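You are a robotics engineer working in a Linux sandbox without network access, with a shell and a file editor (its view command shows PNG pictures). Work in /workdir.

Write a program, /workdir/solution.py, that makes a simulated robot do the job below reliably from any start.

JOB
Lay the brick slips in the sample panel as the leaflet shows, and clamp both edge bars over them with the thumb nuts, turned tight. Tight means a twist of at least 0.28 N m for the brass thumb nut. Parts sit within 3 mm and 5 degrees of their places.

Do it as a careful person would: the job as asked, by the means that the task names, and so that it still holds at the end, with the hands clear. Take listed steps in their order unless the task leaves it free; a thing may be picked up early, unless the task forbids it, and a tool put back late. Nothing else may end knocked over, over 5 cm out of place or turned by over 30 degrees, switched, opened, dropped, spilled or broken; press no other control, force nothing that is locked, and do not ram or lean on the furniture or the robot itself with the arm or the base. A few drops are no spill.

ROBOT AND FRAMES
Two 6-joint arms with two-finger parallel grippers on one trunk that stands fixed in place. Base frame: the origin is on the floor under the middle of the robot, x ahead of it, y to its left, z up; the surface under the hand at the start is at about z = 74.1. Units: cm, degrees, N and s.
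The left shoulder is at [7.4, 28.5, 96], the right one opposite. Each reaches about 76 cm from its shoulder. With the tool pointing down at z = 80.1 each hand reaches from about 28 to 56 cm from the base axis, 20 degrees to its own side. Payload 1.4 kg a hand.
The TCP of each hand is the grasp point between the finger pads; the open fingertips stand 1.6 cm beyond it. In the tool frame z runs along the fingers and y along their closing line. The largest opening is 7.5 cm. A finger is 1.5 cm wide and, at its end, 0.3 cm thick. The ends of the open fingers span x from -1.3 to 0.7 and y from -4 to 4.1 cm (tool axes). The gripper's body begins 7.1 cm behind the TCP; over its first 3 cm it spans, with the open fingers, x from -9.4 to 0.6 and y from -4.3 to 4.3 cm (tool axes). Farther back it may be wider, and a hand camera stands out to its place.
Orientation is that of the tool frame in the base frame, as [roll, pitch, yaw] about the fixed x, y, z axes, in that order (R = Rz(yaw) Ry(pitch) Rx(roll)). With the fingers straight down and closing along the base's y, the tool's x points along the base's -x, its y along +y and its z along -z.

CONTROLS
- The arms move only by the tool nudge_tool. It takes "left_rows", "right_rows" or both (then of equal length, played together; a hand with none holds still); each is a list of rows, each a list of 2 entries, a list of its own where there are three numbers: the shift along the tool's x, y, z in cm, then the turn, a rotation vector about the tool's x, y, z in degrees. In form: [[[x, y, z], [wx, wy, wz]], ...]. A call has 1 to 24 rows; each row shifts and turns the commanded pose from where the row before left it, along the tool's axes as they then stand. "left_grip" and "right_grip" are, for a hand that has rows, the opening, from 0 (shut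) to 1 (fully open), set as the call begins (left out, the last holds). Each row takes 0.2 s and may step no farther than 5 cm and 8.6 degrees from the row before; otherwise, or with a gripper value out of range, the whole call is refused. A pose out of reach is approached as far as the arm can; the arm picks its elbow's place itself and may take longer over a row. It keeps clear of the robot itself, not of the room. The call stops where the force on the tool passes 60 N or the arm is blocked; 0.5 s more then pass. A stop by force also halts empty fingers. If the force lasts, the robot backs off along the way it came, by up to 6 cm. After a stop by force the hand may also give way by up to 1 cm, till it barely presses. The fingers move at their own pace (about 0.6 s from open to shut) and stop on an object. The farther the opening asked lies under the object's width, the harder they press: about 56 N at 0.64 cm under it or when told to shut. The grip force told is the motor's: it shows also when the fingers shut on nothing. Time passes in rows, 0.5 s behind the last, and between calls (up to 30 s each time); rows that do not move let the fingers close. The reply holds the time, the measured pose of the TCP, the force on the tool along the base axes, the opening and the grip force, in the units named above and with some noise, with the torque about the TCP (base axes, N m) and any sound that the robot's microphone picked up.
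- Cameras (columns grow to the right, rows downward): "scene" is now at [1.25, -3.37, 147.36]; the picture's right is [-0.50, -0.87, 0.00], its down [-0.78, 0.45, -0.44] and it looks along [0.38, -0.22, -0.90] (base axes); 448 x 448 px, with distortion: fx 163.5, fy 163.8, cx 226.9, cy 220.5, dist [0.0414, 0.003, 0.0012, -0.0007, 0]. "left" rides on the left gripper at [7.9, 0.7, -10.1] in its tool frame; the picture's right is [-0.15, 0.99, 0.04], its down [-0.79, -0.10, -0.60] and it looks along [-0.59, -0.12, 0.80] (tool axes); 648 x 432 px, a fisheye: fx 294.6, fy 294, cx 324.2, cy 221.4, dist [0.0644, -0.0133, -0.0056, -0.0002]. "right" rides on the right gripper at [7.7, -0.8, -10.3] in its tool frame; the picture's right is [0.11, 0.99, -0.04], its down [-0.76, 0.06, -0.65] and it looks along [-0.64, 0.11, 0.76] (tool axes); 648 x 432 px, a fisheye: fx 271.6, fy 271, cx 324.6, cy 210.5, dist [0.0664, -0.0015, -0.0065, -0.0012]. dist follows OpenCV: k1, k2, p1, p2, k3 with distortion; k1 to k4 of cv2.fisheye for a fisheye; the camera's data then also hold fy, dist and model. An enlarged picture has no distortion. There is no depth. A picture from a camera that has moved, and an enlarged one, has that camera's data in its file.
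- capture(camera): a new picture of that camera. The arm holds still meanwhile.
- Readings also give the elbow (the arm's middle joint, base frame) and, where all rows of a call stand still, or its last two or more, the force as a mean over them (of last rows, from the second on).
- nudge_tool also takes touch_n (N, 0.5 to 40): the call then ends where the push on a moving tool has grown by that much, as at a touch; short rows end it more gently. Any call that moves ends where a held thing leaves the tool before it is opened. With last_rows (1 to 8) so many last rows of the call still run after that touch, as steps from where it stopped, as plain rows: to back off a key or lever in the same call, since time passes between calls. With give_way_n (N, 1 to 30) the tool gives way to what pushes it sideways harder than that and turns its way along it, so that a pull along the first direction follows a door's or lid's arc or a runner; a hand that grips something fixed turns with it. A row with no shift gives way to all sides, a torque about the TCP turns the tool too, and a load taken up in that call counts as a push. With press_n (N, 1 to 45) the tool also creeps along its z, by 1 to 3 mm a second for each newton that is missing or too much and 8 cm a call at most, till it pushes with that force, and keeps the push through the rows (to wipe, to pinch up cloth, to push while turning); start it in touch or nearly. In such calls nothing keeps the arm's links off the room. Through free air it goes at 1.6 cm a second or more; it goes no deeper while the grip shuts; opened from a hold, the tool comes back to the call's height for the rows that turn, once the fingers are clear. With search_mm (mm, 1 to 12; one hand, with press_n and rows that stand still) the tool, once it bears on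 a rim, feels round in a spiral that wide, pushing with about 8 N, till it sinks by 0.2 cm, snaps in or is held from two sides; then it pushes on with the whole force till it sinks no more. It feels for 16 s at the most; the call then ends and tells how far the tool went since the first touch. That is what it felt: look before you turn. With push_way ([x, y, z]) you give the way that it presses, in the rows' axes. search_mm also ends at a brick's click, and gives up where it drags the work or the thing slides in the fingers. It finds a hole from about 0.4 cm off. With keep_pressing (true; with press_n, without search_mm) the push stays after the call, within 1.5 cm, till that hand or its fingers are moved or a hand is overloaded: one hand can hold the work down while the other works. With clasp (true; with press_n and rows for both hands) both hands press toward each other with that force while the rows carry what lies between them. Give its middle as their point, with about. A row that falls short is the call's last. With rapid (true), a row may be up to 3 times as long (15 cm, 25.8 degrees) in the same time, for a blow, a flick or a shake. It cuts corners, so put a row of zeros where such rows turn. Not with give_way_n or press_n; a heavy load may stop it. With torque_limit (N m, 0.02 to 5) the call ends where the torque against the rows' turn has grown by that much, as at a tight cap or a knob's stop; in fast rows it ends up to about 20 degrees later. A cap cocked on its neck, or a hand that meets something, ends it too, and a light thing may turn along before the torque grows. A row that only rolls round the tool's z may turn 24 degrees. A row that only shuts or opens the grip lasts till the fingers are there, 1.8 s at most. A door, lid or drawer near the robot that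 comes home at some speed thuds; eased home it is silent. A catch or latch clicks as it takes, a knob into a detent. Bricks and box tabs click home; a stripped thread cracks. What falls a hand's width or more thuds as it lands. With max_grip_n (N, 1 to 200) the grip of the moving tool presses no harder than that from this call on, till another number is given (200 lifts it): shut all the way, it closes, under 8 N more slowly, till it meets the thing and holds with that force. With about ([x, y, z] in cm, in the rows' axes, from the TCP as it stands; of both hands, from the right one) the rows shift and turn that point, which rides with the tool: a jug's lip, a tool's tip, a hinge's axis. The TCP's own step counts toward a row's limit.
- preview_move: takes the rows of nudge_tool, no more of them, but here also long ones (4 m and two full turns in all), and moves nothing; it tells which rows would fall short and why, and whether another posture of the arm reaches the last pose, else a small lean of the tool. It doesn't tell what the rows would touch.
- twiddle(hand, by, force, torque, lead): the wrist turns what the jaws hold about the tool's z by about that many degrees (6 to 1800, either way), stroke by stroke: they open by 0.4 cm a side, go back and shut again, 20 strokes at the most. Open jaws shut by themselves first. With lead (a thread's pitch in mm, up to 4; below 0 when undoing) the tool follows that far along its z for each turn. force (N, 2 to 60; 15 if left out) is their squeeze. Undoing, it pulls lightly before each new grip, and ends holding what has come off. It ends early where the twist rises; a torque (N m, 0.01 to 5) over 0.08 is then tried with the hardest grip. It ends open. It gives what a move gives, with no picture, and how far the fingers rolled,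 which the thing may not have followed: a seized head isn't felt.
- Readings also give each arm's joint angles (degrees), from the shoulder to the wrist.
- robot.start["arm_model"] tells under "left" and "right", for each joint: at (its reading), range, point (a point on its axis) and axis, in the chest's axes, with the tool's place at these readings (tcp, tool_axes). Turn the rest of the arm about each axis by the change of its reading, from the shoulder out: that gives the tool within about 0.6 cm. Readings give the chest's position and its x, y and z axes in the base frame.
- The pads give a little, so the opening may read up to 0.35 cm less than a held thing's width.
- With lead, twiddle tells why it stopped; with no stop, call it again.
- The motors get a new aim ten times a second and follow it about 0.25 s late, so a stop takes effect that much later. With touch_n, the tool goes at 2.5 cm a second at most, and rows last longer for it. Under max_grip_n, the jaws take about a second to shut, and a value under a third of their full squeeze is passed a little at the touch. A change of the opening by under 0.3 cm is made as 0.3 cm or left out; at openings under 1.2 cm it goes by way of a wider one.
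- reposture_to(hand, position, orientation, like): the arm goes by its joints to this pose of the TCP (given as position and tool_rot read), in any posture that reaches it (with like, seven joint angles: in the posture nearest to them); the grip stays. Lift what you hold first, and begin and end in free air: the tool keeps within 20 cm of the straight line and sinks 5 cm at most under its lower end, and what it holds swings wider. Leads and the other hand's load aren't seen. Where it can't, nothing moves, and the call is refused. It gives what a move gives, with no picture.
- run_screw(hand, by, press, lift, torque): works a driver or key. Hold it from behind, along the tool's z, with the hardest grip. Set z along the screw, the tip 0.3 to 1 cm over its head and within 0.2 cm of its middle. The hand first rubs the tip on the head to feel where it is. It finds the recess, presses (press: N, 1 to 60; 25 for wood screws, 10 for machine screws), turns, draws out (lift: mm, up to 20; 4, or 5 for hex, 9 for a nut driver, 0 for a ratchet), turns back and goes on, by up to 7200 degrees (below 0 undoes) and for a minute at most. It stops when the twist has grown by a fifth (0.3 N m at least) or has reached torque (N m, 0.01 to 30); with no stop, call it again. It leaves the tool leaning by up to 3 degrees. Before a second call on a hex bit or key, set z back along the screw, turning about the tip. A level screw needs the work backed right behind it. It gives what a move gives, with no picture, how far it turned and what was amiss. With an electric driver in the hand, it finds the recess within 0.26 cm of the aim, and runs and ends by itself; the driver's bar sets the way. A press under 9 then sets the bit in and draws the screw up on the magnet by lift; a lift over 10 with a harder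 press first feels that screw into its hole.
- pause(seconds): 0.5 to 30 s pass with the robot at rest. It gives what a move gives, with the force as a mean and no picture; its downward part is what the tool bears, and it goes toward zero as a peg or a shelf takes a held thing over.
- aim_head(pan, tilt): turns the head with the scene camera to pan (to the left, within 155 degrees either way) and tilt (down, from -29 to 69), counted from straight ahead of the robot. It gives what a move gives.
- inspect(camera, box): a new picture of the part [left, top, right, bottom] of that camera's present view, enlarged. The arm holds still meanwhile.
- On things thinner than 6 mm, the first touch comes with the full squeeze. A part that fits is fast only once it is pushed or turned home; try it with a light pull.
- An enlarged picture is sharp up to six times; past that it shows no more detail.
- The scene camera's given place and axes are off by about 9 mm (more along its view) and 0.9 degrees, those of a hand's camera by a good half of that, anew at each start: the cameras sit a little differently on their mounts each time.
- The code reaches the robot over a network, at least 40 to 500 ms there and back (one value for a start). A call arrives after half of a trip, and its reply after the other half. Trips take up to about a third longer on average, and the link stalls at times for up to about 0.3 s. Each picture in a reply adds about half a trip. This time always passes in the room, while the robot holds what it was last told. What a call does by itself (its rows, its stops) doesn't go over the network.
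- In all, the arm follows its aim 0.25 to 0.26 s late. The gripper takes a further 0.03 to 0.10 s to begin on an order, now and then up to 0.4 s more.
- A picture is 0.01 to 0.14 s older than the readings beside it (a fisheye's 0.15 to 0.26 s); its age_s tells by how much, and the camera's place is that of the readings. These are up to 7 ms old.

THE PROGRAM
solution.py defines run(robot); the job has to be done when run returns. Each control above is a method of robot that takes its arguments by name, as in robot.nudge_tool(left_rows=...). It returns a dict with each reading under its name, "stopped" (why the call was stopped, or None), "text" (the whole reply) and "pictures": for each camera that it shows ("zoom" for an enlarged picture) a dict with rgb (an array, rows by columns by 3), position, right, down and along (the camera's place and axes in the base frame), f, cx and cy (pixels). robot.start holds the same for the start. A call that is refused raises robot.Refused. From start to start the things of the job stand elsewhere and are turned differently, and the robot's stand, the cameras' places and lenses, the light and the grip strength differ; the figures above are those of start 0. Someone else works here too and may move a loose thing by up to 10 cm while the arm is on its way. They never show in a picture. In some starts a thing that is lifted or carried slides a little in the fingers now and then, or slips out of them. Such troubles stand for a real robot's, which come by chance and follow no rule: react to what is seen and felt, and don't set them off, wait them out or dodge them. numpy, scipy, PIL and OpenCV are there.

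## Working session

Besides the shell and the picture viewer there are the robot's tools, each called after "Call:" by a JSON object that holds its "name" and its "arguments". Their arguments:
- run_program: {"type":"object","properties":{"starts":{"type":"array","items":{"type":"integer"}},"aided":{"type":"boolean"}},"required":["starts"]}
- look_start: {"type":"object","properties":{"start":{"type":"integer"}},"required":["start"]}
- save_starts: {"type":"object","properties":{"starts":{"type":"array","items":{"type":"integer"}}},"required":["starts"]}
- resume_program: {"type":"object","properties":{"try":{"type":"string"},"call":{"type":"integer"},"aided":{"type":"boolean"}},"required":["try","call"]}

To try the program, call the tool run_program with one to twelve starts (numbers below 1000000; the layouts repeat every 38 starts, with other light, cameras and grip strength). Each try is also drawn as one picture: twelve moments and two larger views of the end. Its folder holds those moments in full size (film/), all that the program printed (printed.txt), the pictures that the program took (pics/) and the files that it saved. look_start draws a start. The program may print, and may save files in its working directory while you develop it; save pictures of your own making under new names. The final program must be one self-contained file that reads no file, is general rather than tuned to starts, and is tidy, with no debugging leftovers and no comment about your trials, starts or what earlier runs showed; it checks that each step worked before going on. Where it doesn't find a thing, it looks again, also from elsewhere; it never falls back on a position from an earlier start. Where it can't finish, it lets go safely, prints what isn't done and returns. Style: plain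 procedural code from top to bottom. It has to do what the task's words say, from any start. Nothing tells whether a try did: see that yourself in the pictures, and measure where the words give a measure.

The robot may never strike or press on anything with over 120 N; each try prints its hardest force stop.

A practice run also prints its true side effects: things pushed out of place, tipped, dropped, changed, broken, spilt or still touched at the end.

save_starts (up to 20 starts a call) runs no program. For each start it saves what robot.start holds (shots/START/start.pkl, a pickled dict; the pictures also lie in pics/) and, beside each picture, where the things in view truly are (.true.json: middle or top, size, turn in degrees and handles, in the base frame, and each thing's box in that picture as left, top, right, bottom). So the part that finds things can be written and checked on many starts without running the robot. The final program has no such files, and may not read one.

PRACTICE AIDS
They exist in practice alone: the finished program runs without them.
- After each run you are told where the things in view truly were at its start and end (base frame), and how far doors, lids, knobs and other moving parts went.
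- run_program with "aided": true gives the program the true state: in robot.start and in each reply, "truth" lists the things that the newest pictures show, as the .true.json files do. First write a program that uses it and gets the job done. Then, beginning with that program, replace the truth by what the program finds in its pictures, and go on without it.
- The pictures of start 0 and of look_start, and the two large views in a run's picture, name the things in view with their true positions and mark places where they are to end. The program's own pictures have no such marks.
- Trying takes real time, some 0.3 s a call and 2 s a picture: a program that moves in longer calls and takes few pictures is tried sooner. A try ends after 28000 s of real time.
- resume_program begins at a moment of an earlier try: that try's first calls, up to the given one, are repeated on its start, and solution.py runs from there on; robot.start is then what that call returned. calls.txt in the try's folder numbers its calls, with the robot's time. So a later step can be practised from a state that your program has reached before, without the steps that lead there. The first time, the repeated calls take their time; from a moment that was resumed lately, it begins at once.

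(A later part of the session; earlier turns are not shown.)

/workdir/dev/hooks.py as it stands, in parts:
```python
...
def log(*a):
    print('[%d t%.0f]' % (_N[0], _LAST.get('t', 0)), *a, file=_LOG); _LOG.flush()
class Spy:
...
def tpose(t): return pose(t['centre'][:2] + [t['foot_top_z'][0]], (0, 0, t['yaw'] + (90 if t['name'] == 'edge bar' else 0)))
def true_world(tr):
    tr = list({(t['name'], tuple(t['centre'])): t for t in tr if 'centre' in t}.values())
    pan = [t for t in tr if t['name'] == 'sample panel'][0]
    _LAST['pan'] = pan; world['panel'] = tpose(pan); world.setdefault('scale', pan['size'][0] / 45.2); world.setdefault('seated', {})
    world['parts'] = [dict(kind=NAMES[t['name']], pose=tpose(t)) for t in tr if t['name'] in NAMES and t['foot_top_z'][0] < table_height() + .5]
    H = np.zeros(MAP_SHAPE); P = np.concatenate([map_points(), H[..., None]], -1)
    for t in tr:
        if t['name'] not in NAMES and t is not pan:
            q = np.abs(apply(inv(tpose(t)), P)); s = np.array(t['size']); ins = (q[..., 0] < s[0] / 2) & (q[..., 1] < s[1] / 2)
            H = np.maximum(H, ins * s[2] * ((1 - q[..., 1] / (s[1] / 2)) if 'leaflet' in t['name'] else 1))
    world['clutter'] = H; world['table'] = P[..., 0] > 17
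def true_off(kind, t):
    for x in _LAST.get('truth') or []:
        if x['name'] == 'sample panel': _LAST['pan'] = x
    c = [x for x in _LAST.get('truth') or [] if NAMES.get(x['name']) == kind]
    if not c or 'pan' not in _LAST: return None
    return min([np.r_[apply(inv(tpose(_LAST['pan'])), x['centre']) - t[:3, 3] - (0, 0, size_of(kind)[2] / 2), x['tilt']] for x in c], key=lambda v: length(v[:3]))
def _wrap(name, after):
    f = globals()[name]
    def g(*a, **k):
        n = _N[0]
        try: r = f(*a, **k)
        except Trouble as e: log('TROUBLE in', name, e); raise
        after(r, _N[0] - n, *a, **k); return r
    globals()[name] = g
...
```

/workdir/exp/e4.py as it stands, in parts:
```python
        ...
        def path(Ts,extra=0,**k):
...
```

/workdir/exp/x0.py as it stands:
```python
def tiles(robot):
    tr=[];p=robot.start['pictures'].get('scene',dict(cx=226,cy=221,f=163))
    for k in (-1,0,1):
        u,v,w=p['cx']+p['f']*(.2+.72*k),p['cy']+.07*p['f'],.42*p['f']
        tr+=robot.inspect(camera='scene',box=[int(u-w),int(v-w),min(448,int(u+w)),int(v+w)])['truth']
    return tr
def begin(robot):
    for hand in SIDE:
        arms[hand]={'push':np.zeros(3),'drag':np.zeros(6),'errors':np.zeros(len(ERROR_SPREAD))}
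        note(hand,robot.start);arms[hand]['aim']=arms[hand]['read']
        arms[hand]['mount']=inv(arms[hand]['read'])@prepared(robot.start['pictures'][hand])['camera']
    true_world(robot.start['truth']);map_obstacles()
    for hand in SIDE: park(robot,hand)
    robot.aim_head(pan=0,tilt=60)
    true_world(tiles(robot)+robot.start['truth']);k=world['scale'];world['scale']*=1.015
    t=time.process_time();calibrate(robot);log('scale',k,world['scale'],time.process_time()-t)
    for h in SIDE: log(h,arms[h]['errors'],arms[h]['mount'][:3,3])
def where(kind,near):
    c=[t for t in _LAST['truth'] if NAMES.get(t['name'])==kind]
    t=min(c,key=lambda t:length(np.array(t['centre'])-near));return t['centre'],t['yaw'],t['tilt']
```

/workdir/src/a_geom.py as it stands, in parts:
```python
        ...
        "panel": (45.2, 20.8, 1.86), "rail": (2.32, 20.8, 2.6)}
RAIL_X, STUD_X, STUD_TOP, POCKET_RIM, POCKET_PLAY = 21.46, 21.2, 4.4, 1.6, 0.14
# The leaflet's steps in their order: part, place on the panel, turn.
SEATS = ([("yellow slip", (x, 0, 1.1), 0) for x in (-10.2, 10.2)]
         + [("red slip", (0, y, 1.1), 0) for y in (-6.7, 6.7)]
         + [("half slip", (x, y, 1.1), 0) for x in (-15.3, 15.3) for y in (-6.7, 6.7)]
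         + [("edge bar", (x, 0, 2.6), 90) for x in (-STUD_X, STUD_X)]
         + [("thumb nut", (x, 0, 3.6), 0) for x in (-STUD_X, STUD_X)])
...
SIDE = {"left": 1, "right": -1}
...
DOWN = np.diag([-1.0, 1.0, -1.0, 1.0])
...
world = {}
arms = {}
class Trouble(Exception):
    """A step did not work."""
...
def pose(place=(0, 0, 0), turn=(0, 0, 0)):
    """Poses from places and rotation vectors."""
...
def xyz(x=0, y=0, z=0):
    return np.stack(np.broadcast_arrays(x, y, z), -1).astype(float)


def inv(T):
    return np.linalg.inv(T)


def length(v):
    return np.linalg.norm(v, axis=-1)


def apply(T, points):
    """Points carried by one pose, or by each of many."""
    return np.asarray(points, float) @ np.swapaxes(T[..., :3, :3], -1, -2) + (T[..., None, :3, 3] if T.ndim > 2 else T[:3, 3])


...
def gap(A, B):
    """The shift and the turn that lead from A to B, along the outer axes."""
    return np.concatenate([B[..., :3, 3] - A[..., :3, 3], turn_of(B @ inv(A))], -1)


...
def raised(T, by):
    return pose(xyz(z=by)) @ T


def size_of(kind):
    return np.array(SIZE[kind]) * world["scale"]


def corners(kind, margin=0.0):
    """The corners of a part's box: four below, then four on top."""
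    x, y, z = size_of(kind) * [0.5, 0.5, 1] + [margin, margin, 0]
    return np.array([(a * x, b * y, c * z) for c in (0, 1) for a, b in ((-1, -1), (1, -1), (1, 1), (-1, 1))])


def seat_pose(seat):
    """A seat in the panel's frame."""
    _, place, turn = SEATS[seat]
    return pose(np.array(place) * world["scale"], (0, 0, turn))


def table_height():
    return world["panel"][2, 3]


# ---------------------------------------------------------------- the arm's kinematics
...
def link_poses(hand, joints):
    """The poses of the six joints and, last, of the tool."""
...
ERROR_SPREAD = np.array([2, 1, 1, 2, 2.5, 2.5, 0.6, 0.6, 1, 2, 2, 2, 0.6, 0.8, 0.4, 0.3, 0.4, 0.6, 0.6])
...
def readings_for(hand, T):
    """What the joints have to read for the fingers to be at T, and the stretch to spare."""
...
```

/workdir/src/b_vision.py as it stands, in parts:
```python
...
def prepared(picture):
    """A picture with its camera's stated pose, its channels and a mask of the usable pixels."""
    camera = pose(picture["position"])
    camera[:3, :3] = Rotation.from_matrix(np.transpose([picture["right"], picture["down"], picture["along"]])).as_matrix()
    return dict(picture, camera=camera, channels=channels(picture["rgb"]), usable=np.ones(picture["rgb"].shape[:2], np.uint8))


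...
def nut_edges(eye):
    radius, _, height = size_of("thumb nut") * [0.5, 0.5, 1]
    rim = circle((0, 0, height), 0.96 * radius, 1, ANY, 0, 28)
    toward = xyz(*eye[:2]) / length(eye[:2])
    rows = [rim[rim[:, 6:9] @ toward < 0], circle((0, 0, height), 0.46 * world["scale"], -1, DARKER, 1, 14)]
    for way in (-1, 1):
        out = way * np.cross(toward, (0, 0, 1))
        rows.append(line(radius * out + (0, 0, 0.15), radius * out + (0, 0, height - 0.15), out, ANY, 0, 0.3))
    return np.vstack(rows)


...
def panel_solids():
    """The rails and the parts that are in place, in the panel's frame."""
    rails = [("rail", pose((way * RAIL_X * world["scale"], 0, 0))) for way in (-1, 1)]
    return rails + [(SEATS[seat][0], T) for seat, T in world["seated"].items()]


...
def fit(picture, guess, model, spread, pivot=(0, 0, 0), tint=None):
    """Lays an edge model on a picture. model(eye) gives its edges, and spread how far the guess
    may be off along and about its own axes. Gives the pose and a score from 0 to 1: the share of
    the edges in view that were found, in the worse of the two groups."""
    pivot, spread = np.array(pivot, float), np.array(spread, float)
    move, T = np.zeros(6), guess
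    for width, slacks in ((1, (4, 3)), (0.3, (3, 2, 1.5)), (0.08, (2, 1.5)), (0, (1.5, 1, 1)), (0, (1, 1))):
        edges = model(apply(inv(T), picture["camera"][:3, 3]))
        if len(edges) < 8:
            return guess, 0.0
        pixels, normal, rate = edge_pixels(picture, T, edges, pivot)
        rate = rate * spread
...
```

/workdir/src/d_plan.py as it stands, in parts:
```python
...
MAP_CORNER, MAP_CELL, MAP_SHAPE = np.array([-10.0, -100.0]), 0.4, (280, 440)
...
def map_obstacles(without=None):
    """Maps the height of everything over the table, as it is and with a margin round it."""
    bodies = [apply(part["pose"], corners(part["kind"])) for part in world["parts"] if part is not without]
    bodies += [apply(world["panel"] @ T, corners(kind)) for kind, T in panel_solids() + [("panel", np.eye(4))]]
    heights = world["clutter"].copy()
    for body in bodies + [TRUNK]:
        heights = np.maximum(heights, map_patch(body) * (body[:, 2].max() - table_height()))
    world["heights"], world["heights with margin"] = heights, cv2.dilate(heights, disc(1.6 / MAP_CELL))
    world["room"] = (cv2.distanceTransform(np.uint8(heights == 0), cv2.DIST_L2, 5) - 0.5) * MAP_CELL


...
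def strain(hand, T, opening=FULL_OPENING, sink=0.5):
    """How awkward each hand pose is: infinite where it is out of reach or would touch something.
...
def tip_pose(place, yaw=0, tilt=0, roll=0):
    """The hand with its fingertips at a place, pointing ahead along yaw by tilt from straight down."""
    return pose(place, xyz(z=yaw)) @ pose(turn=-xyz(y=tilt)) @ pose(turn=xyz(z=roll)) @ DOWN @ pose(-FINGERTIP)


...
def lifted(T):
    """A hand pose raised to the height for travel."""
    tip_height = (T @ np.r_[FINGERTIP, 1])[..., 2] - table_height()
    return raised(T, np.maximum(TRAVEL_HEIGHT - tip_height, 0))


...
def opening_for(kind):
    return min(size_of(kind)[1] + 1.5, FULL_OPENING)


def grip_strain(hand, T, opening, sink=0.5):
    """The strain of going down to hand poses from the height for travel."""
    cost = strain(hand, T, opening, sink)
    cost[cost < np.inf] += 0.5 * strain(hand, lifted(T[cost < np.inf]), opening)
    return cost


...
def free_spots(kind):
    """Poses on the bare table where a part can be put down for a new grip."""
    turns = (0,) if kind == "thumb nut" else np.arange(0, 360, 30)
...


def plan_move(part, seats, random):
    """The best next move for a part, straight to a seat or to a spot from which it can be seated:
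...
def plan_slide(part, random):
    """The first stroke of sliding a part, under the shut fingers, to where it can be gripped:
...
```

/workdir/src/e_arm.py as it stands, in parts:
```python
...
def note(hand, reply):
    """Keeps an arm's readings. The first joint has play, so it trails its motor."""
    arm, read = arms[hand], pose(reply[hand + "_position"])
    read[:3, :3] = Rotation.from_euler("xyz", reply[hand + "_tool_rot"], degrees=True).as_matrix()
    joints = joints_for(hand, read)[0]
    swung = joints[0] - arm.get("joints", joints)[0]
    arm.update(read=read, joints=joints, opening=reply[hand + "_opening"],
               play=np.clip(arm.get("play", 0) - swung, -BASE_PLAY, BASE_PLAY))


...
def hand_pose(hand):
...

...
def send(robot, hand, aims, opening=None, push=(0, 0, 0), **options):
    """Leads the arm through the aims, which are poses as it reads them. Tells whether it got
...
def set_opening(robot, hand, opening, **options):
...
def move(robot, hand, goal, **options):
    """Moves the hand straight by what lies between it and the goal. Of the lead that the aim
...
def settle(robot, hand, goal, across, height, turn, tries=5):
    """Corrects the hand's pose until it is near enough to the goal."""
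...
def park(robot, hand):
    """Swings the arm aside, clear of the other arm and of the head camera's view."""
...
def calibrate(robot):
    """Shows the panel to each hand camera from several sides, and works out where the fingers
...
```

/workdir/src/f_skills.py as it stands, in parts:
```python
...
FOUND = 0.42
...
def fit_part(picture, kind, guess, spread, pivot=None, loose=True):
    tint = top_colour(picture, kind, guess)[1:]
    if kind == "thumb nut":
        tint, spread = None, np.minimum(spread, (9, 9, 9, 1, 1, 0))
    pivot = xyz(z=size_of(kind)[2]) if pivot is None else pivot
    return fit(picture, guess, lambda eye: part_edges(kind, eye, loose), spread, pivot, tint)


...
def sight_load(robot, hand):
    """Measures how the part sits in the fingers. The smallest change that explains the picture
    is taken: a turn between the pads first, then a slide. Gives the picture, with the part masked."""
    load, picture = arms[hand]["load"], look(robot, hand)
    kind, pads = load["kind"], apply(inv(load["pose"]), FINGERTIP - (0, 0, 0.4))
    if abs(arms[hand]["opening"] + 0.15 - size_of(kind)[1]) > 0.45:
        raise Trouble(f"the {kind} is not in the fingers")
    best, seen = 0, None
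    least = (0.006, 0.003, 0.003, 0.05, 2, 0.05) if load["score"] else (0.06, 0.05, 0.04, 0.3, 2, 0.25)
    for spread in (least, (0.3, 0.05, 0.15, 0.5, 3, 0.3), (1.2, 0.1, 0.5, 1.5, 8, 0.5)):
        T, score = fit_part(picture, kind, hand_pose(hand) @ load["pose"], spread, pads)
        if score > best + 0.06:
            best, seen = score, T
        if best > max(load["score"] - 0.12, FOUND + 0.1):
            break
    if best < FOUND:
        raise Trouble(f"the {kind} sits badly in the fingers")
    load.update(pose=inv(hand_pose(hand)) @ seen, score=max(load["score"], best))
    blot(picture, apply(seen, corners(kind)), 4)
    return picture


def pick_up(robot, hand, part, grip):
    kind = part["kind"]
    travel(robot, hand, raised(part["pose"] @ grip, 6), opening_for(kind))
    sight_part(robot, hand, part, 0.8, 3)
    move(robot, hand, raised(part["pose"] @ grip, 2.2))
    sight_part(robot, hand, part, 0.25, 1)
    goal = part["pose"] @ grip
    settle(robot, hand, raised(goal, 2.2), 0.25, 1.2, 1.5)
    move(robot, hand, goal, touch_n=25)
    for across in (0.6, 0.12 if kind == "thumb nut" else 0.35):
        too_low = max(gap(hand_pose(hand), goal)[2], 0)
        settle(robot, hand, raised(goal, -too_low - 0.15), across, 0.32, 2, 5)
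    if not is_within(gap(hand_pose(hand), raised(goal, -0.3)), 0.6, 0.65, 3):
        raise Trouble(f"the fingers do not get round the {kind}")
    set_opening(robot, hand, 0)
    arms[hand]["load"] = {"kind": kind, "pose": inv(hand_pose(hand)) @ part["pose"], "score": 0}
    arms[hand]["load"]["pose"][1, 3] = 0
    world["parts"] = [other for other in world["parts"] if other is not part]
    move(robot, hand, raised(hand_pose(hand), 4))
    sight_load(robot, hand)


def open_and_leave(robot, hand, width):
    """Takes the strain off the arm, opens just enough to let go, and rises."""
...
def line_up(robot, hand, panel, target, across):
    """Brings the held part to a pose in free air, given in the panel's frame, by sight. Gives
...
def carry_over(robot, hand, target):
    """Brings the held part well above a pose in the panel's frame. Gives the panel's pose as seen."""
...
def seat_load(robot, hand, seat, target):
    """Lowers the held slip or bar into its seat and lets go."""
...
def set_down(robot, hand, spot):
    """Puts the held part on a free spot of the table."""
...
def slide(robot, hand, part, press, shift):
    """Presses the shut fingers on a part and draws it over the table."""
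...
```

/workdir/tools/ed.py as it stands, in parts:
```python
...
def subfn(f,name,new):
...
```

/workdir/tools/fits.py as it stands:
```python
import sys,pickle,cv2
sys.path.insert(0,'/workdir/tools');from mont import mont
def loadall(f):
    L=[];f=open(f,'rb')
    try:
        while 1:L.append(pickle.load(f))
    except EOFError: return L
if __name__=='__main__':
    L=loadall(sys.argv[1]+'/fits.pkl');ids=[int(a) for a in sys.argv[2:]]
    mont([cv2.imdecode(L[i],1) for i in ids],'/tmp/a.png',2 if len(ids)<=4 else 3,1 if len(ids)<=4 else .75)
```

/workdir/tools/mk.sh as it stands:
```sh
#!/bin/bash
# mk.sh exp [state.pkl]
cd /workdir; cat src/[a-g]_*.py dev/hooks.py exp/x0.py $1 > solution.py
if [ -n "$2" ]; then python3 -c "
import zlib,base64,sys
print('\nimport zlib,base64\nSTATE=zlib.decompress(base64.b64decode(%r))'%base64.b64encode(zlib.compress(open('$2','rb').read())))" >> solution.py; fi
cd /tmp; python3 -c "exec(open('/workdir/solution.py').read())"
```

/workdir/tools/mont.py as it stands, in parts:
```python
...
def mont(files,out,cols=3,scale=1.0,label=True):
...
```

```bash
cd /workdir && ls runs | tail -8; for r in 030_start0 031_start0 032_start0; do echo == $r; grep -v fit# runs/$r/out.txt | cut -c1-210 | sed 's/est \[[^]]*\]//' | head -42; done
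```

```text
025_start3
026_start3
027_start0
028_start0
029_start0
030_start0
031_start0
032_start0
== 030_start0
[1 t740]   move [-0.03 -0.    0.02 -0.4   0.18  0.05] lead [-0.02 -0.22  0.2 ] [-1.9, 1.3, -0.3]
[1 t740]   settle True 1 [-0.03 -0.   -0.27 -0.4   0.18  0.05]
[2 t740] over [ 0.04  0.02  1.66  0.4  -0.18] J6 -50 [-0.08  0.19  1.7   0.  ] -73.0 F [-1.9, 1.3, -0.3] Tz 0.07  2.39 56.0
[3 t741]   move [-0.21  0.03 -0.34  0.23  0.48  0.03] lead [-0.23 -0.19 -0.14] [0.0, -0.4, 1.1]
[4 t741] down [ 0.23 -0.03  1.34 -0.23 -0.48] J6 -50 [-0.13  0.38  1.4   0.  ] -73.0 F [0.0, -0.4, 1.1] Tz 0.03  2.39 55.6
[5 t742]   move [-0.1   0.31 -0.12  1.19  0.15 -0.26] lead [-0.22  0.26 -0.26] [1.0, -0.5, 3.5]
[6 t742] down [ 0.11 -0.34  0.72 -1.19 -0.15] J6 -50 [0.45 0.11 0.8  2.  ] -66.0 F [1.0, -0.5, 3.5] Tz -0.03  2.37 56.0
[7 t744]   move [-0.05  0.17 -0.39  0.71  0.   -0.08] lead [-0.26  0.45 -0.65] [-2.4, 2.2, 3.5]
[8 t744] down [ 0.06 -0.18  0.69 -0.71 -0.  ] J6 -50 [0.45 0.11 0.8  2.  ] -66.0 F [-2.4, 2.2, 3.5] Tz 0.01  2.37 56.2
[10 t749] turned [ 0.05  0.03  0.67 -0.86 -0.26] J6 49 [0.04 0.11 0.7  0.  ] -171.0 F [4.5, -3.9, 1.9] Tz 0.07  2.37 17.7
[11 t755] back [0.06 0.06 0.2  0.61 0.24] J6 -79 F [6.2, -2.7, -1.4] Tz -0.03  3.77 0.0
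[13 t761] turned [ 0.02 -0.09  0.16 -0.89 -0.67] J6 49 [0.04 0.11 0.7  0.  ] 48.0 F [4.7, -6.6, 0.1] Tz 0.08  2.42 15.3
[14 t767] back [0.01 0.1  0.06 0.69 0.3 ] J6 -79 F [3.7, -2.4, -1.4] Tz -0.05  3.82 0.2
[16 t774] turned [ 0.03 -0.06  0.04 -1.22 -0.72] J6 49 [0.04 0.11 0.6  0.  ] -91.0 F [3.5, -4.2, -0.4] Tz 0.09  2.46 16.1
[17 t780] back [0.02 0.1  0.07 0.68 0.3 ] J6 -79 F [3.5, -2.9, -3.3] Tz -0.09  3.84 0.0
[19 t786] turned [ 0.05 -0.02  0.06 -0.96 -0.77] J6 49 [0.04 0.11 0.6  0.  ] 131.0 F [2.3, -2.9, -0.2] Tz 0.08  2.39 15.4
[20 t792] back [-0.03  0.11 -0.01  0.79  0.35] J6 -78 F [-0.2, -0.7, -0.4] Tz -0.1  3.8 0.2
[22 t800] turned [ 0.03  0.03 -0.03 -1.21 -0.71] J6 49 [0.04 0.11 0.5  0.  ] -9.0 F [-1.3, -0.8, -0.6] Tz 0.1  2.44 15.4
[23 t805] back [0.01 0.12 0.07 0.54 0.18] J6 -78 F [4.7, -3.6, -0.5] Tz -0.04  3.84 0.1
[25 t812] turned [ 0.07 -0.11  0.   -1.08 -0.54] J6 49 [0.04 0.11 0.5  0.  ] -148.0 F [2.5, -4.4, 0.0] Tz 0.06  2.44 15.1
[26 t818] back [-0.02  0.06 -0.15  0.69  0.3 ] J6 -79 F [3.7, -2.7, -1.5] Tz 0.0  3.84 0.0
[28 t824] turned [-0.01 -0.02 -0.15 -1.26 -0.39] J6 49 [0.04 0.11 0.4  0.  ] 73.0 F [0.4, -0.8, 0.4] Tz 0.06  2.39 16.0
[29 t830] back [ 0.1   0.09 -0.1   0.59  0.1 ] J6 -78 F [5.7, -3.6, -1.5] Tz -0.05  3.8 0.1
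[31 t837] turned [ 0.04 -0.18 -0.13 -1.13 -0.8 ] J6 49 [0.04 0.11 0.4  0.  ] -68.0 F [4.8, -4.5, -0.9] Tz 0.09  2.44 14.8
[32 t843] back [ 0.05  0.07 -0.16  0.69  0.51] J6 -78 F [2.8, -1.3, -1.7] Tz -0.05  3.84 0.0
[34 t849] turned [ 0.03 -0.07 -0.05 -1.03 -0.28] J6 49 [0.04 0.11 0.3  0.  ] 155.0 F [4.1, -4.0, -0.4] Tz 0.11  2.42 14.8
[35 t856] back [ 0.1   0.11 -0.2   0.36  0.45] J6 -79 F [-0.1, 0.1, -1.9] Tz -0.07  3.82 0.2
[37 t862] turned [ 0.07 -0.07 -0.18 -1.04 -0.3 ] J6 49 [0.04 0.11 0.3  0.  ] 14.0 F [2.6, -4.8, -0.4] Tz 0.14  2.39 13.5
[38 t868] back [-0.06  0.18  0.01  0.54  0.31] J6 -76 F [-2.0, 1.9, 0.2] Tz -0.07  5.38 0.0
[40 t876] turned [ 0.03 -0.05 -0.1  -1.19 -0.3 ] J6 49 [0.04 0.11 0.2  0.  ] -125.0 F [2.1, -2.1, -0.5] Tz 0.12  2.44 11.9
[41 t882] back [ 0.1   0.21 -0.22  0.5   0.63] J6 -78 F [-3.2, 1.2, -0.7] Tz -0.02  3.91 0.0
[43 t889] turned [ 0.1  -0.11 -0.16 -1.4  -0.57] J6 49 [0.04 0.11 0.2  0.  ] 98.0 F [5.8, -5.8, 0.1] Tz 0.11  2.39 13.4
[44 t895] back [ 0.08  0.07 -0.17  0.28  0.61] J6 -78 F [3.5, -1.8, -0.7] Tz -0.04  3.86 0.1
[46 t902] turned [ 0.02 -0.07 -0.17 -1.19 -0.31] J6 49 [0.04 0.11 0.2  0.  ] -42.0 F [4.7, -4.9, 0.5] Tz 0.11  2.39 13.6
[47 t907] back [-0.04 -0.16 -0.2   0.3   0.75] J6 -78 F [2.8, -2.7, -1.7] Tz -0.04  3.8 0.0
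[49 t914] turned [ 0.04  0.19 -0.17 -0.5   0.2 ] J6 49 [0.04 0.11 0.1  0.  ] 180.0 F [3.3, -3.9, 0.0] Tz 0.09  2.44 14.7
[50 t920] back [ 0.17  0.03 -0.2   0.2   0.33] J6 -78 F [3.0, -2.1, -0.7] Tz -0.02  3.96 0.1
[51 t928] STOP nudge_tool stopped in row 24 (right hand): the held thing left the tool; the commanded pose is now the measured one
[52 t928] turned [-0.03 -1.96 -0.18 -3.9  -4.04] J6 47 [0.01 0.21 0.1  0.  ] 141.0 F [-0.3, 0.4, 0.8] Tz -0.03  0.0 43.5
[53 t934] back [-0.17  0.27 -0.12  1.03  0.88] J6 -79 F [3.0, -1.9, -0.3] Tz -0.09  3.8 0.0
[54 t939] STOP nudge_tool stopped in row 15 (right hand): the held thing left the tool; the commanded pose is now the measured one
[55 t939] turned [ 1.78 -0.7  -0.11 -0.82 -4.11] J6 -14 [0.04 0.11 0.1  0.  ] 141.0 F [-3.5, 2.1, -0.2] Tz -0.04  0.81 0.1
== 031_start0
[1 t922]   move [-0.13 -0.32  0.19 -0.3  -0.08 -0.23] lead [-0.23 -0.27  0.54] [6.6, -1.7, -2.8]
[2 t923]   move [ 0.1  -0.04  0.   -0.22 -0.15 -0.03] lead [-0.14 -0.31  0.54] [-0.8, 0.9, 0.6]
[3 t924]   move [ 0.03  0.01 -0.   -0.16 -0.08  0.02] lead [-0.17 -0.37  0.54] [-2.4, 0.3, 0.0]
[3 t924]   settle True 3 [ 0.03  0.01  0.19 -0.16 -0.08  0.02]
[5 t926] shut [ 0.03 -0.06 -0.07  0.21  0.12] J6 -79 [0.04 0.11 0.1  0.  ] -180.0 F [0.1, -0.2, 0.5] Tz 0.01  2.35 55.5
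[7 t928] t30 [ 0.05 -0.01 -0.11  0.36  0.08] J6 -79 [0.04 0.11 0.1  0.  ] 180.0 F [-6.3, 1.8, 1.6] Tz 0.05  2.35 55.9
[9 t929] t28 [ 0.02 -0.01 -0.09  0.27  0.16] J6 -77 [0.04 0.11 0.1  0.  ] 178.0 F [-2.7, 1.0, 0.9] Tz 0.03  2.35 55.9
[11 t930] t26 [ 0.03  0.03 -0.13  0.47  0.32] J6 -75 [0.04 0.11 0.1  0.  ] 176.0 F [-6.9, 4.1, 1.1] Tz 0.06  2.35 55.8
[13 t931] t24 [ 0.02 -0.   -0.12  0.33  0.49] J6 -73 [0.04 0.11 0.1  0.  ] 175.0 F [-4.6, 1.6, 0.1] Tz 0.1  2.35 55.7
[15 t933] t22 [ 0.05  0.05 -0.1   0.27  0.29] J6 -72 [0.04 0.11 0.1  0.  ] 173.0 F [-2.6, 0.7, -0.1] Tz 0.03  2.35 55.9
[17 t934] t20 [ 0.06  0.04 -0.11  0.17  0.47] J6 -69 [0.04 0.11 0.1  0.  ] 171.0 F [-3.0, 0.9, 0.2] Tz 0.11  2.35 55.3
[19 t935] t18 [ 0.06  0.06 -0.11  0.12  0.27] J6 -68 [0.04 0.11 0.1  0.  ] 169.0 F [-2.5, 1.0, 0.0] Tz 0.03  2.35 55.3
[21 t936] t16 [ 0.06  0.09 -0.1   0.16  0.41] J6 -65 [0.04 0.11 0.1  0.  ] 167.0 F [-3.4, 1.2, -0.4] Tz 0.05  2.35 56.0
[23 t938] t14 [ 0.06  0.1  -0.1   0.01  0.4 ] J6 -64 [0.04 0.11 0.1  0.  ] 165.0 F [-2.5, 1.2, 0.2] Tz 0.03  2.35 56.0
[25 t939] t12 [-0.    0.07 -0.12  0.33  0.68] J6 -62 [0.04 0.11 0.1  0.  ] 163.0 F [-4.2, 2.5, 0.3] Tz 0.09  2.35 55.9
[27 t940] t10 [ 0.03  0.06 -0.1   0.11  0.64] J6 -60 [0.04 0.11 0.1  0.  ] 161.0 F [-3.4, 1.2, -0.1] Tz 0.06  2.35 56.3
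[29 t942] t8 [ 0.06  0.1  -0.1   0.01  0.63] J6 -58 [0.04 0.11 0.1  0.  ] 159.0 F [-2.9, 1.5, 1.1] Tz 0.04  2.35 56.1
[31 t943] t6 [ 0.09  0.13 -0.11 -0.09  0.55] J6 -56 [0.04 0.11 0.1  0.  ] 158.0 F [-3.2, 0.6, 1.1] Tz 0.07  2.35 56.2
[33 t944] t4 [-0.02  0.07 -0.13 -0.08  0.51] J6 -55 [0.04 0.11 0.1  0.  ] 156.0 F [-3.0, 1.4, 1.3] Tz 0.07  2.35 56.1
[35 t945] t2 [-0.01  0.08 -0.13 -0.03  0.37] J6 -53 [0.04 0.11 0.1  0.  ] 154.0 F [-4.9, 1.9, 1.7] Tz 0.09  2.35 55.8
[37 t946] t0 [ 0.01  0.08 -0.12 -0.14  0.39] J6 -51 [0.04 0.11 0.1  0.  ] 152.0 F [-3.1, 0.9, 0.3] Tz 0.11  2.35 55.5
[39 t948] t-2 [-0.02  0.07 -0.12 -0.06  0.48] J6 -49 [0.04 0.11 0.1  0.  ] 150.0 F [-4.0, 2.5, 0.1] Tz 0.11  2.35 55.9
[41 t949] t-4 [-0.03  0.06 -0.12 -0.01  0.67] J6 -47 [0.04 0.11 0.1  0.  ] 148.0 F [-4.9, 3.2, 1.2] Tz 0.12  2.35 55.8
[43 t950] t-6 [-0.03  0.06 -0.11 -0.14  0.61] J6 -46 [0.04 0.11 0.1  0.  ] 147.0 F [-2.8, 1.4, 0.7] Tz 0.1  2.35 55.8
[45 t952] t-8 [-0.03  0.03 -0.11 -0.14  0.68] J6 -44 [0.04 0.11 0.1  0.  ] 144.0 F [0.4, 0.5, 0.9] Tz 0.11  2.35 55.4
== 032_start0
[1 t922]   move [-0.13 -0.32  0.19 -0.3  -0.08 -0.23] lead [-0.23 -0.27  0.54] [6.6, -1.7, -2.8]
[2 t923]   move [ 0.1  -0.04  0.   -0.22 -0.15 -0.03] lead [-0.14 -0.31  0.54] [-0.7, 0.8, 0.6]
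[3 t924]   move [ 0.04  0.01 -0.   -0.15 -0.08 -0.06] lead [-0.17 -0.38  0.54] [-2.3, 0.2, 0.0]
[3 t924]   settle True 3 [ 0.04  0.01  0.19 -0.15 -0.08 -0.06]
[5 t926] shut [ 0.02 -0.05 -0.07  0.21  0.12] J6 -79 [0.04 0.11 0.1  0.  ] -180.0 F [0.7, 0.3, 0.6] Tz -0.03  2.35 55.9
[7 t928] t20 [ 0.05  0.07 -0.12  0.14  0.33] J6 -69 [0.04 0.11 0.1  0.  ] 170.0 F [-4.4, 1.0, 0.9] Tz 0.07  2.35 56.4
[9 t929] t10 [ 0.03  0.06 -0.11  0.07  0.5 ] J6 -60 [0.04 0.11 0.1  0.  ] 161.0 F [-0.4, 0.4, -0.1] Tz 0.03  2.35 55.9
[11 t931] t0 [ 0.03  0.07 -0.13 -0.03  0.42] J6 -50 [0.04 0.11 0.1  0.  ] 151.0 F [-4.7, 2.3, 0.2] Tz 0.09  2.35 56.4
[13 t932] t-6 [ 0.07  0.1  -0.13 -0.06  0.42] J6 -45 [0.04 0.11 0.1  0.  ] 145.0 F [-2.5, 1.3, 1.0] Tz 0.11  2.35 56.2
[15 t933] t-8 [ 0.06  0.05 -0.12 -0.03  0.61] J6 -44 [0.04 0.11 0.1  0.  ] 144.0 F [-1.1, -0.2, 0.3] Tz 0.13  2.35 56.3
[17 t934] t-10 [ 0.03  0.06 -0.12  0.05  0.7 ] J6 -42 [0.04 0.11 0.1  0.  ] 142.0 F [-3.6, 1.8, 1.3] Tz 0.18  2.35 56.2
[19 t936] t-12 [ 0.04  0.08 -0.13  0.03  0.68] J6 -41 [0.04 0.11 0.1  0.  ] 141.0 F [-3.8, 1.1, 0.8] Tz 0.26  2.35 56.6
[21 t937] t-14 [ 0.01  0.04 -0.12 -0.09  0.74] J6 -39 [0.04 0.11 0.1  0.  ] 139.0 F [-3.5, -0.2, -0.3] Tz 0.25  2.35 56.1
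[23 t938] t-16 [-0.02  0.04 -0.13 -0.1   0.82] J6 -37 [0.04 0.11 0.1  0.  ] 138.0 F [-4.0, 2.2, 0.5] Tz 0.29  2.35 55.7
[25 t939] t-18 [-0.01  0.07 -0.13 -0.21  0.89] J6 -36 [0.04 0.11 0.1  0.  ] 136.0 F [-5.3, 2.3, 1.1] Tz 0.32  2.35 55.7
[27 t941] t-20 [-0.03  0.04 -0.12 -0.21  0.78] J6 -34 [0.04 0.11 0.1  0.  ] 135.0 F [-3.8, 2.4, 0.0] Tz 0.35  2.35 55.7
[29 t942] t-22 [-0.    0.03 -0.13 -0.28  0.57] J6 -32 [0.04 0.11 0.1  0.  ] 133.0 F [-2.9, 0.6, 1.1] Tz 0.41  2.35 56.2
[31 t943] t-24 [ 0.01  0.01 -0.15 -0.27  0.57] J6 -31 [0.04 0.11 0.1  0.  ] 132.0 F [-4.2, 1.5, 3.2] Tz 0.49  2.35 55.5
[33 t944] t-26 [-0.01  0.02 -0.13 -0.31  0.56] J6 -29 [0.04 0.11 0.1  0.  ] 131.0 F [-1.3, -0.2, 0.4] Tz 0.46  2.35 56.1
[35 t946] t-28 [-0.02  0.02 -0.14 -0.31  0.67] J6 -28 [0.04 0.11 0.1  0.  ] 129.0 F [-4.3, 2.6, 1.7] Tz 0.57  2.35 55.9
[37 t947] t-30 [-0.01  0.02 -0.14 -0.3   0.48] J6 -26 [0.04 0.11 0.1  0.  ] 128.0 F [-2.9, 1.5, 1.6] Tz 0.49  2.35 55.6
[39 t948] t-32 [-0.01  0.03 -0.12 -0.32  0.59] J6 -24 [0.04 0.11 0.1  0.  ] 127.0 F [-2.4, 2.0, 0.4] Tz 0.57  2.35 55.9
[41 t949] t-34 [-0.02  0.03 -0.13 -0.32  0.5 ] J6 -23 [0.04 0.11 0.1  0.  ] 126.0 F [-1.7, 0.6, 1.2] Tz 0.59  2.35 55.8
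[43 t950] t-36 [-0.01  0.02 -0.14 -0.33  0.51] J6 -21 [0.04 0.11 0.1  0.  ] 124.0 F [-1.2, 1.0, 1.0] Tz 0.69  2.35 55.8
[45 t952] t-38 [-0.04  0.02 -0.13 -0.24  0.43] J6 -20 [0.04 0.11 0.1  0.  ] 123.0 F [-1.3, 0.5, 1.2] Tz 0.66  2.35 56.2
[47 t953] t-40 [-0.07  0.05 -0.11 -0.05  0.55] J6 -18 [0.04 0.11 0.1  0.  ] 122.0 F [-2.7, 2.4, 0.1] Tz 0.65  2.37 55.6
[49 t954] t-42 [-0.06  0.02 -0.13 -0.13  0.58] J6 -16 [0.04 0.11 0.1  0.  ] 122.0 F [0.4, -1.6, 2.9] Tz 0.63  2.37 55.8
[51 t955] t-44 [-0.    0.03 -0.14 -0.12  0.3 ] J6 -14 [0.04 0.11 0.1  0.  ] 122.0 F [3.2, -1.1, 2.2] Tz 0.68  2.37 56.3
[53 t957] t-46 [-0.    0.03 -0.15 -0.2   0.35] J6 -12 [0.04 0.11 0.1  0.  ] 121.0 F [-2.8, 1.6, 1.5] Tz 0.6  2.37 56.2
[55 t958] t-48 [ 0.03  0.01 -0.15 -0.31  0.19] J6 -9 [0.04 0.11 0.1  0.  ] 121.0 F [-2.2, 0.0, 1.8] Tz 0.49  2.39 55.9
[57 t959] t-50 [ 0.06 -0.03 -0.16 -0.33 -0.07] J6 -7 [0.04 0.11 0.1  0.  ] 121.0 F [-0.1, -1.2, 3.1] Tz 0.44  2.39 55.9
[59 t960] t-52 [ 0.07 -0.04 -0.16 -0.35 -0.12] J6 -5 [0.04 0.11 0.1  0.  ] 121.0 F [-1.2, -0.3, 1.8] Tz 0.4  2.37 56.0
[61 t962] t-54 [ 0.06 -0.04 -0.15 -0.37 -0.17] J6 -4 [0.04 0.11 0.1  0.  ] 121.0 F [-2.9, 0.1, 2.0] Tz 0.36  2.37 56.0
[63 t963] t-56 [ 0.11 -0.07 -0.13 -0.4  -0.31] J6 -1 [0.04 0.11 0.1  0.  ] 121.0 F [-3.0, 1.6, 0.9] Tz 0.31  2.37 56.1
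[65 t964] t-58 [ 0.13 -0.07 -0.14 -0.3  -0.27] J6 1 [0.04 0.11 0.1  0.  ] 121.0 F [-5.6, 4.7, 1.2] Tz 0.24  2.35 55.6
```

```bash
cd /workdir && cat tools/simplan.py; grep -A9 -- '^-- 13$' layouts.txt; grep -A9 -- '^-- 33$' layouts.txt; python3 - <<'E'
import pickle,json,glob,numpy as np
S=set()
for i in range(40):
    s=pickle.load(open(f'shots/{i}/start.pkl','rb'))
    if i%6==0: print(i,s['left_position'],s['right_position'],s.get('head pan, tilt'))
    for f in glob.glob(f'shots/{i}/pics/*.true.json'):
        d=json.load(open(f)); d=d if isinstance(d,list) else d.get('things',d)
        for t in d:
            if 'size' in t and any(k in t['name'] for k in('slip','bar','thumb')): S.add((t['name'],round(t['size'][2]/t['size'][0],1),t.get('tilt')))
print(S)
E
```

```text
import glob,sys
for f in sorted(glob.glob('/workdir/src/[a-f]_*.py'))+['/workdir/dev/hooks.py']: exec(open(f).read())
sys.path.insert(0,'/workdir/tools');from truth import truth
for s in map(int,sys.argv[1:]):
    world.clear();true_world(truth(s));o='';t=time.time()
    for h in SIDE: arms[h]=dict(errors=np.array([0,0,0,1.25,0,0,.1,.2,1.1,.7,.1,-.45,0,-.6,0,0,0,0,0]),mount=pose((8.1,0,-10.5)))
    for kind in ('yellow slip','red slip','half slip','edge bar','thumb nut'):
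        o+=' '+kind[0].upper()+':'
        for _ in range(12):
            seats=[i for i in range(12) if SEATS[i][0]==kind and i not in world['seated']]
            ps=[p for p in world['parts'] if p['kind']==kind]
            if not ps: break
            (c,hand,grip,seat,target),part=min([(plan_move(p,seats,np.zeros),p) for p in ps],key=lambda x:x[0][0])
            if c>1e9:
                (c,hand,press,shift),part=min([(plan_slide(p,np.zeros),p) for p in ps],key=lambda x:x[0][0])
                if c>1e9: o+='STUCK%s'%part['pose'][:2,3];world['parts']=[p for p in world['parts'] if p is not part];continue
                part['pose']=pose(shift)@part['pose'];o+='d%.0f/%.0f,'%(length(shift),c)
            elif seat is None: part['pose']=target;o+='s%.0f,'%c
            else: world['seated'][seat]=target;world['parts']=[p for p in world['parts'] if p is not part];o+='%s%.0f,'%(hand[0].upper(),c)
    print(s,o,'%.0fs'%(time.time()-t),flush=True)
-- 13
   sample p [46.6, 21.4, 4.5] [73.7, 78.2] [([37.0, -15.6], -89.0)]
   yellow b [20.0, 5.9, 1.5] [73.7, 75.3] [([30.4, -57.3], -167.0), ([22.0, -29.7], -89.0)]
   red bric [20.0, 5.9, 1.5] [73.7, 75.3] [([33.2, 15.2], -178.0), ([30.9, 23.3], 179.0)]
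   brown ha [9.5, 5.9, 1.5] [73.7, 75.3] [([33.6, 33.8], -66.0), ([51.4, 30.1], 95.0), ([60.7, -40.9], 7.0), ([48.5, -56.7], 157.0)]
   edge bar [3.9, 20.6, 1.0] [73.7, 74.7] [([21.8, -5.0], 1.0), ([31.9, -45.1], 88.0)]
   brass th [2.7, 2.7, 1.5] [73.7, 75.3] [([50.0, 11.8], 2.0), ([57.3, -48.1], -123.0)]
   other []
-- 14
   sample p [43.3, 19.9, 4.2] [73.5, 77.7] [([42.4, -9.7], -82.0)]
-- 33
   sample p [43.8, 20.2, 4.3] [73.1, 77.4] [([46.7, -13.2], -103.0)]
   yellow b [18.8, 5.5, 1.5] [73.1, 74.6] [([45.9, 30.9], 91.0), ([35.9, -41.9], -3.0)]
   red bric [18.8, 5.5, 1.5] [73.1, 74.6] [([42.5, 14.7], -6.0), ([33.1, -56.6], 13.0)]
   brown ha [8.9, 5.5, 1.5] [73.1, 74.6] [([64.4, 15.2], -63.0), ([63.7, -4.3], 80.0), ([61.3, -31.1], -86.0), ([49.5, -52.3], 40.0)]
   edge bar [3.7, 19.4, 1.0] [73.1, 74.1] [([30.3, -2.4], -9.0), ([29.7, -25.7], -14.0)]
   brass th [2.5, 2.5, 1.5] [73.1, 74.6] [([61.1, -16.2], -80.0)]
   other []
-- 34
   sample p [41.7, 19.2, 4.1] [74.8, 78.9] [([35.8, -16.9], -101.0)]
0 [27.23, 3.02, 96.15] [21.34, -51.48, 95.97] [-29.9, 64.0]
6 [27.21, -2.42, 96.84] [26.28, -40.13, 96.62] [-22.0, 61.9]
12 [30.92, 12.88, 96.71] [24.76, -48.24, 100.8] [-17.0, 64.3]
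18 [34.45, 19.73, 96.38] [27.53, -45.02, 96.24] [-14.0, 68.8]
24 [26.72, 5.15, 95.93] [34.26, -33.69, 95.84] [-20.3, 60.9]
30 [31.4, 35.52, 95.84] [31.12, -33.05, 95.84] [-9.0, 66.5]
36 [31.42, 10.98, 96.64] [23.34, -49.33, 101.41] [-7.2, 60.6]
{('brass thumb nut', 0.6, 0), ('edge bar', 0.2, 0), ('edge bar', 0.3, 0), ('yellow brick slip', 0.1, 0), ('brown half slip', 0.2, 0), ('red brick slip', 0.1, 0)}
```

```bash
cd /workdir && cat > /tmp/e.py <<'E'
import sys;sys.path.insert(0,'/workdir/tools');from ed import *
subfn(A,'table_height','''
def table_height():
    return world["table height"]
''')
sub(A,"RAIL_X, STUD_X, STUD_TOP, POCKET_RIM, POCKET_PLAY = 21.46, 21.2, 4.4, 1.6, 0.14","RAIL_X, STUD_X, POCKET_RIM, POCKET_PLAY = 21.46, 21.2, 1.6, 0.14")
sub(D,'''    bodies += [apply(world["panel"] @ T, corners(kind)) for kind, T in panel_solids() + [("panel", np.eye(4))]]
''','''    if "panel" in world:
        bodies += [apply(world["panel"] @ T, corners(kind)) for kind, T in panel_solids() + [("panel", np.eye(4))]]
''')
sub(E,'''opening=reply[hand + "_opening"],
''','''opening=reply[hand + "_opening"], twist=reply[hand + "_wrist_torque"][2],
''')
sub(F,"np.minimum(spread, (9, 9, 9, 1, 1, 0))","np.minimum(spread, (9, 9, 0.04, 0.5, 0.5, 0))")
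sub(B,"0.96 * radius","0.94 * radius")
sub(B,'''    may be off along and about its own axes. Gives the pose and a score from 0 to 1: the share of
    the edges in view that were found, in the worse of the two groups."""''','''    may be off along and about its own axes; tint is the colour to be found inside the edges. Gives
    the pose and a score from 0 to 1: the share of the edges in view that were found, in the worse
    of the two groups."""''')
sub(F,'''    if best < FOUND:
        raise Trouble(f"the {kind} sits badly in the fingers")
''','''    if best < FOUND and kind != "thumb nut":
        raise Trouble(f"the {kind} sits badly in the fingers")
''')
sub(F,'''    best, seen = 0, None
''','''    best, seen = 0.3, hand_pose(hand) @ load["pose"]
''')
sub(F,'''    for spread in (least, (0.3, 0.05, 0.15, 0.5, 3, 0.3), (1.2, 0.1, 0.5, 1.5, 8, 0.5)):
''','''    for spread in [least, (0.3, 0.05, 0.15, 0.5, 3, 0.3)] + [(1.2, 0.1, 0.5, 1.5, 8, 0.5)] * (kind != "thumb nut"):
''')
sub(F,'''    arms[hand]["load"] = {"kind": kind, "pose": inv(hand_pose(hand)) @ part["pose"], "score": 0}
    arms[hand]["load"]["pose"][1, 3] = 0
''','''    held = inv(hand_pose(hand)) @ part["pose"]
    held[1, 3] = 0
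    arms[hand]["load"] = {"kind": kind, "pose": pose(held[:3, 3]) @ DOWN if kind == "thumb nut" else held, "score": 0}
''')
open(F,'a').write('''

# ---------------------------------------------------------------- the thumb nuts

TIGHT, TWIST_AIM = 0.3, 0.44  # N m beyond what it takes to run a nut down
NUT_RUN = (1000, 2900)  # the least and the most turning, in degrees, that brings a nut down on its bar


def nut_strokes(hand, nut, turns):
    """The hand's poses round a nut at these angles."""
    return nut @ pose(turn=xyz(z=turns)) @ inv(arms[hand]["load"]["pose"])


def widest_stroke(hand, nut):
    """The longest run of angles, clockwise, through which the hand turns easily round a nut."""
    turns = np.arange(360, -180, -6)
    cost = strain(hand, nut_strokes(hand, nut, turns), opening_for("thumb nut"))
    windows = [slice(first, first + count) for first in range(60) for count in (23, 19, 15, 11, 8, 5)]
    return turns[min(windows, key=lambda window: cost[window].max() + 150 / len(cost[window]))]


def swing(robot, hand, nut, turns, opening, **options):
    aims = link_poses(hand, readings_for(hand, nut_strokes(hand, nut, turns))[0])[-1]
    return send(robot, hand, aims, opening, **options)


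def start_nut(robot, hand, seat, turns):
    """Sets the held nut on its stud and turns it until a light pull does not lift it off. Gives
    the pose of its seat as this arm sees it."""
    arm, target = arms[hand], seat_pose(seat) @ pose(turn=(0, 0, turns[0]))
    panel = carry_over(robot, hand, target)
    for aside in ((0, 0), (0, 0), (0.25, 0), (-0.25, 0), (0, 0.25), (0, -0.25)):
        panel = line_up(robot, hand, panel, pose((*aside, 1.6)) @ target, 0.12)
        for above in (1.1, 0.7, 0.35):
            move(robot, hand, panel @ pose((*aside, above)) @ target @ inv(arm["load"]["pose"]), touch_n=25)
        nut = panel @ pose(xyz(*aside)) @ seat_pose(seat)
        swing(robot, hand, raised(nut, 0.4), turns, 0, torque_limit=0.2)
        height = hand_pose(hand)[2, 3]
        send(robot, hand, [arm["read"]] * 6, push=xyz(z=5))
        holds = hand_pose(hand)[2, 3] < height + 0.5
        send(robot, hand, [arm["aim"]] * 3)
        if holds:
            return panel @ seat_pose(seat)
        swing(robot, hand, raised(nut, 2.2), np.r_[[turns[-1]] * 3, turns[::-1]], 0)
    raise Trouble("the thumb nut does not take the thread")


def fresh_grip(robot, hand, nut, turns):
    """Opens round a nut, turns back to the start of the stroke and shuts again."""
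    now = length(gap(hand_pose(hand), nut_strokes(hand, nut, turns))[:, 3:]).argmin()
    set_opening(robot, hand, opening_for("thumb nut"))
    swing(robot, hand, nut, turns[now::-1], opening_for("thumb nut"))
    settle(robot, hand, nut_strokes(hand, nut, turns[0]), 0.3, 0.4, 3, 3)
    set_opening(robot, hand, 0)
    if abs(arms[hand]["opening"] + 0.15 - size_of("thumb nut")[1]) > 0.45:
        raise Trouble("the thumb nut is not in the fingers")


def screw_on(robot, hand, seat):
    """Runs the held nut down its stud, stroke by stroke, and turns it tight."""
    arm = arms[hand]
    turns = widest_stroke(hand, world["panel"] @ seat_pose(seat))
    nut = start_nut(robot, hand, seat, turns)
    arm["load"]["pose"] = inv(tip_pose((-0.25, 0, 0.65)))
    world["seated"][seat] = seat_pose(seat)
    world["slack"].add(seat)
    try:
        running = []
        while True:
            fresh_grip(robot, hand, nut, turns)
            free = swing(robot, hand, nut, turns, 0, torque_limit=0.15)
            if not free or arm["twist"] > np.median(running + [arm["twist"]]) + 0.12:
                if tighten(robot, hand, nut, turns, np.median(running or [0.1])):
                    break
            else:
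                running.append(arm["twist"])
            if len(running) * np.ptp(turns) > NUT_RUN[1]:
                raise Trouble("the thumb nut does not come tight")
        world["slack"].remove(seat)
    finally:
        open_and_leave(robot, hand, opening_for("thumb nut"))


def tighten(robot, hand, nut, turns, running):
    """Turns a nut on in small steps until the twist is reached or the pads slip. Tells whether it is tight."""
    fresh_grip(robot, hand, nut, turns)
    twists = [0, 0]
    for turn in np.arange(turns[0], max(turns[-1], turns[0] - 50), -2.5):
        swing(robot, hand, nut, [turn], 0)
        twists.append(arms[hand]["twist"] - running)
        steady = np.convolve(twists, np.ones(3) / 3, "valid")
        if steady[-1] > TWIST_AIM - 0.05 or steady[-1] < steady.max() - 0.07 > 0.1:
            break
    return steady.max() > TIGHT
''')
open(G,'w').write('''

# ---------------------------------------------------------------- the job

def open_seats(kind):
    return [seat for seat in range(len(SEATS)) if SEATS[seat][0] == kind and seat not in world["seated"]]


def park_all(robot, but=None):
    for hand in SIDE:
        if hand != but:
            park(robot, hand)


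def advance(robot, kind, random):
    """Makes the best next move with a part of this kind."""
    parts = [part for part in world["parts"] if part["kind"] == kind]
    if not parts:
        raise Trouble(f"no loose {kind} is in sight")
    cost, hand, grip, seat, target, part = min((plan_move(part, open_seats(kind), random) + (part,) for part in parts), key=lambda plan: plan[0])
    if cost < np.inf:
        map_obstacles(part)
        park_all(robot, but=hand)
        pick_up(robot, hand, part, grip)
        if seat is None:
            set_down(robot, hand, target)
        elif kind == "thumb nut":
            screw_on(robot, hand, seat)
        else:
            seat_load(robot, hand, seat, target)
        return
    cost, hand, press, shift, part = min((plan_slide(part, random) + (part,) for part in parts), key=lambda plan: plan[0])
    if cost == np.inf:
        raise Trouble(f"no {kind} can be reached")
    map_obstacles(part)
    park_all(robot, but=hand)
    slide(robot, hand, part, press, shift)


def free_hand(robot, hand):
    """After a failed step: puts down what the hand holds, and raises it."""
    arm = arms[hand]
    map_obstacles()
    if arm["load"] and arm["opening"] > 0.5:
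        kind, grip = arm["load"]["kind"], inv(arm["load"]["pose"])
        spots = free_spots(kind)
        cost = grip_strain(hand, spots @ grip, opening_for(kind)) + 0.05 * length(spots[:, :3, 3] - hand_pose(hand)[:3, 3])
        if not np.isfinite(cost).any():
            raise Trouble(f"there is no room to put the {kind} down")
        set_down(robot, hand, spots[cost.argmin()])
    arm["load"] = None
    move(robot, hand, lifted(hand_pose(hand)))


def run(robot):
    for hand in SIDE:
        arms[hand] = {"push": np.zeros(3), "drag": np.zeros(6), "errors": np.zeros(len(ERROR_SPREAD)), "load": None}
        note(hand, robot.start)
        arms[hand].update(aim=arms[hand]["read"], mount=inv(arms[hand]["read"]) @ prepared(robot.start["pictures"][hand])["camera"])
    world.clear()
    world.update({"scale": 1.0, "table height": 74.1, "parts": [], "seated": {}, "slack": set(), "clutter": np.zeros(MAP_SHAPE)})
    map_obstacles()
    park_all(robot)
    robot.aim_head(pan=0, tilt=60)
    survey(robot)
    calibrate(robot)
    generator, failures = np.random.default_rng(0), 0
    for kind in dict.fromkeys(kind for kind, _, _ in SEATS):
        while open_seats(kind) and failures < 6:
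            try:
                advance(robot, kind, lambda count: generator.uniform(0, min(failures, 3), count))
            except Trouble as trouble:
                failures += 1
                print(trouble)
                for hand in SIDE:
                    free_hand(robot, hand)
                park_all(robot)
                survey(robot)
    map_obstacles()
    park_all(robot)
''')
H='/workdir/dev/hooks.py'
sub(H,"world['panel'] = tpose(pan);","world['panel'] = tpose(pan); world['table height'] = world['panel'][2, 3];")
open(H,'a').write('''_wrap('swing', lambda r, n, robot, h, nut, turns, op, **k: log('  swing', r, n, '%.0f' % turns[-1], gap(nut_strokes(h, nut, turns[-1]), hand_pose(h)), 'Tz', arms[h]['twist'], arms[h]['opening'], _LAST['rep'][h + '_force']))
_wrap('start_nut', lambda r, n, robot, h, seat, turns: log('STARTED', h, seat, n, turns[0], turns[-1], 'true', true_off('thumb nut', seat_pose(seat))))
_wrap('screw_on', lambda r, n, robot, h, seat: log('SCREWED', h, seat, n))
_wrap('slide', lambda r, n, robot, h, part, press, shift: log('SLID', h, part['kind'], n, shift, part['pose'][:2, 3]))
_wrap('set_down', lambda r, n, robot, h, spot: log('SETDOWN', h, n, spot[:2, 3]))
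_wrap('travel', lambda r, n, robot, h, goal, *a: log('  travel', h, n, goal[:3, 3], arms[h]['joints'].round()))
_wrap('calibrate', lambda r, n, robot: log('CALIBRATED', n, world['scale']))
_adv = advance
def advance(robot, kind, random):
    pickle.dump((_N[0], {k: v for k, v in world.items() if k not in ('heights', 'heights with margin', 'room', 'views')}, arms), gzip.open('states.pkl.gz', 'ab'))
    log('ADVANCE', kind)
    return _adv(robot, kind, random)
import gzip
''')
open('/workdir/exp/a1.py','w').write('''
def survey(robot):
    first='panel' not in world
    tr=tiles(robot);true_world(tr+(robot.start['truth'] if first else []))
    if first:
        world['scale']*=1.015
_run=run
def run(robot): _run(Spy(robot))
''')
E
python3 /tmp/e.py && sed -i 's/sum(1)$/sum(1)/' dev/hooks.py && tools/mk.sh exp/a1.py && python3 - <<'E'
import sys;sys.path.insert(0,'/workdir/tools')
from fits import *
L=loadall('/workdir/runs/025_start3/scene.pkl')
print([ (l['box'],l['pic']['f']) for l in L])
mont([cv2.imdecode(l['pic']['rgb'],1)[...,::-1] for l in L[:3]],'/tmp/a.png',3,.9)
print(cv2.imdecode(L[0]['pic']['rgb'],1).shape)
E
```

```text
[([16, 146, 199, 330], 541.2), ([173, 146, 356, 330], 542.6), ([330, 146, 448, 330], 550.3)]
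(448, 448, 3)
```

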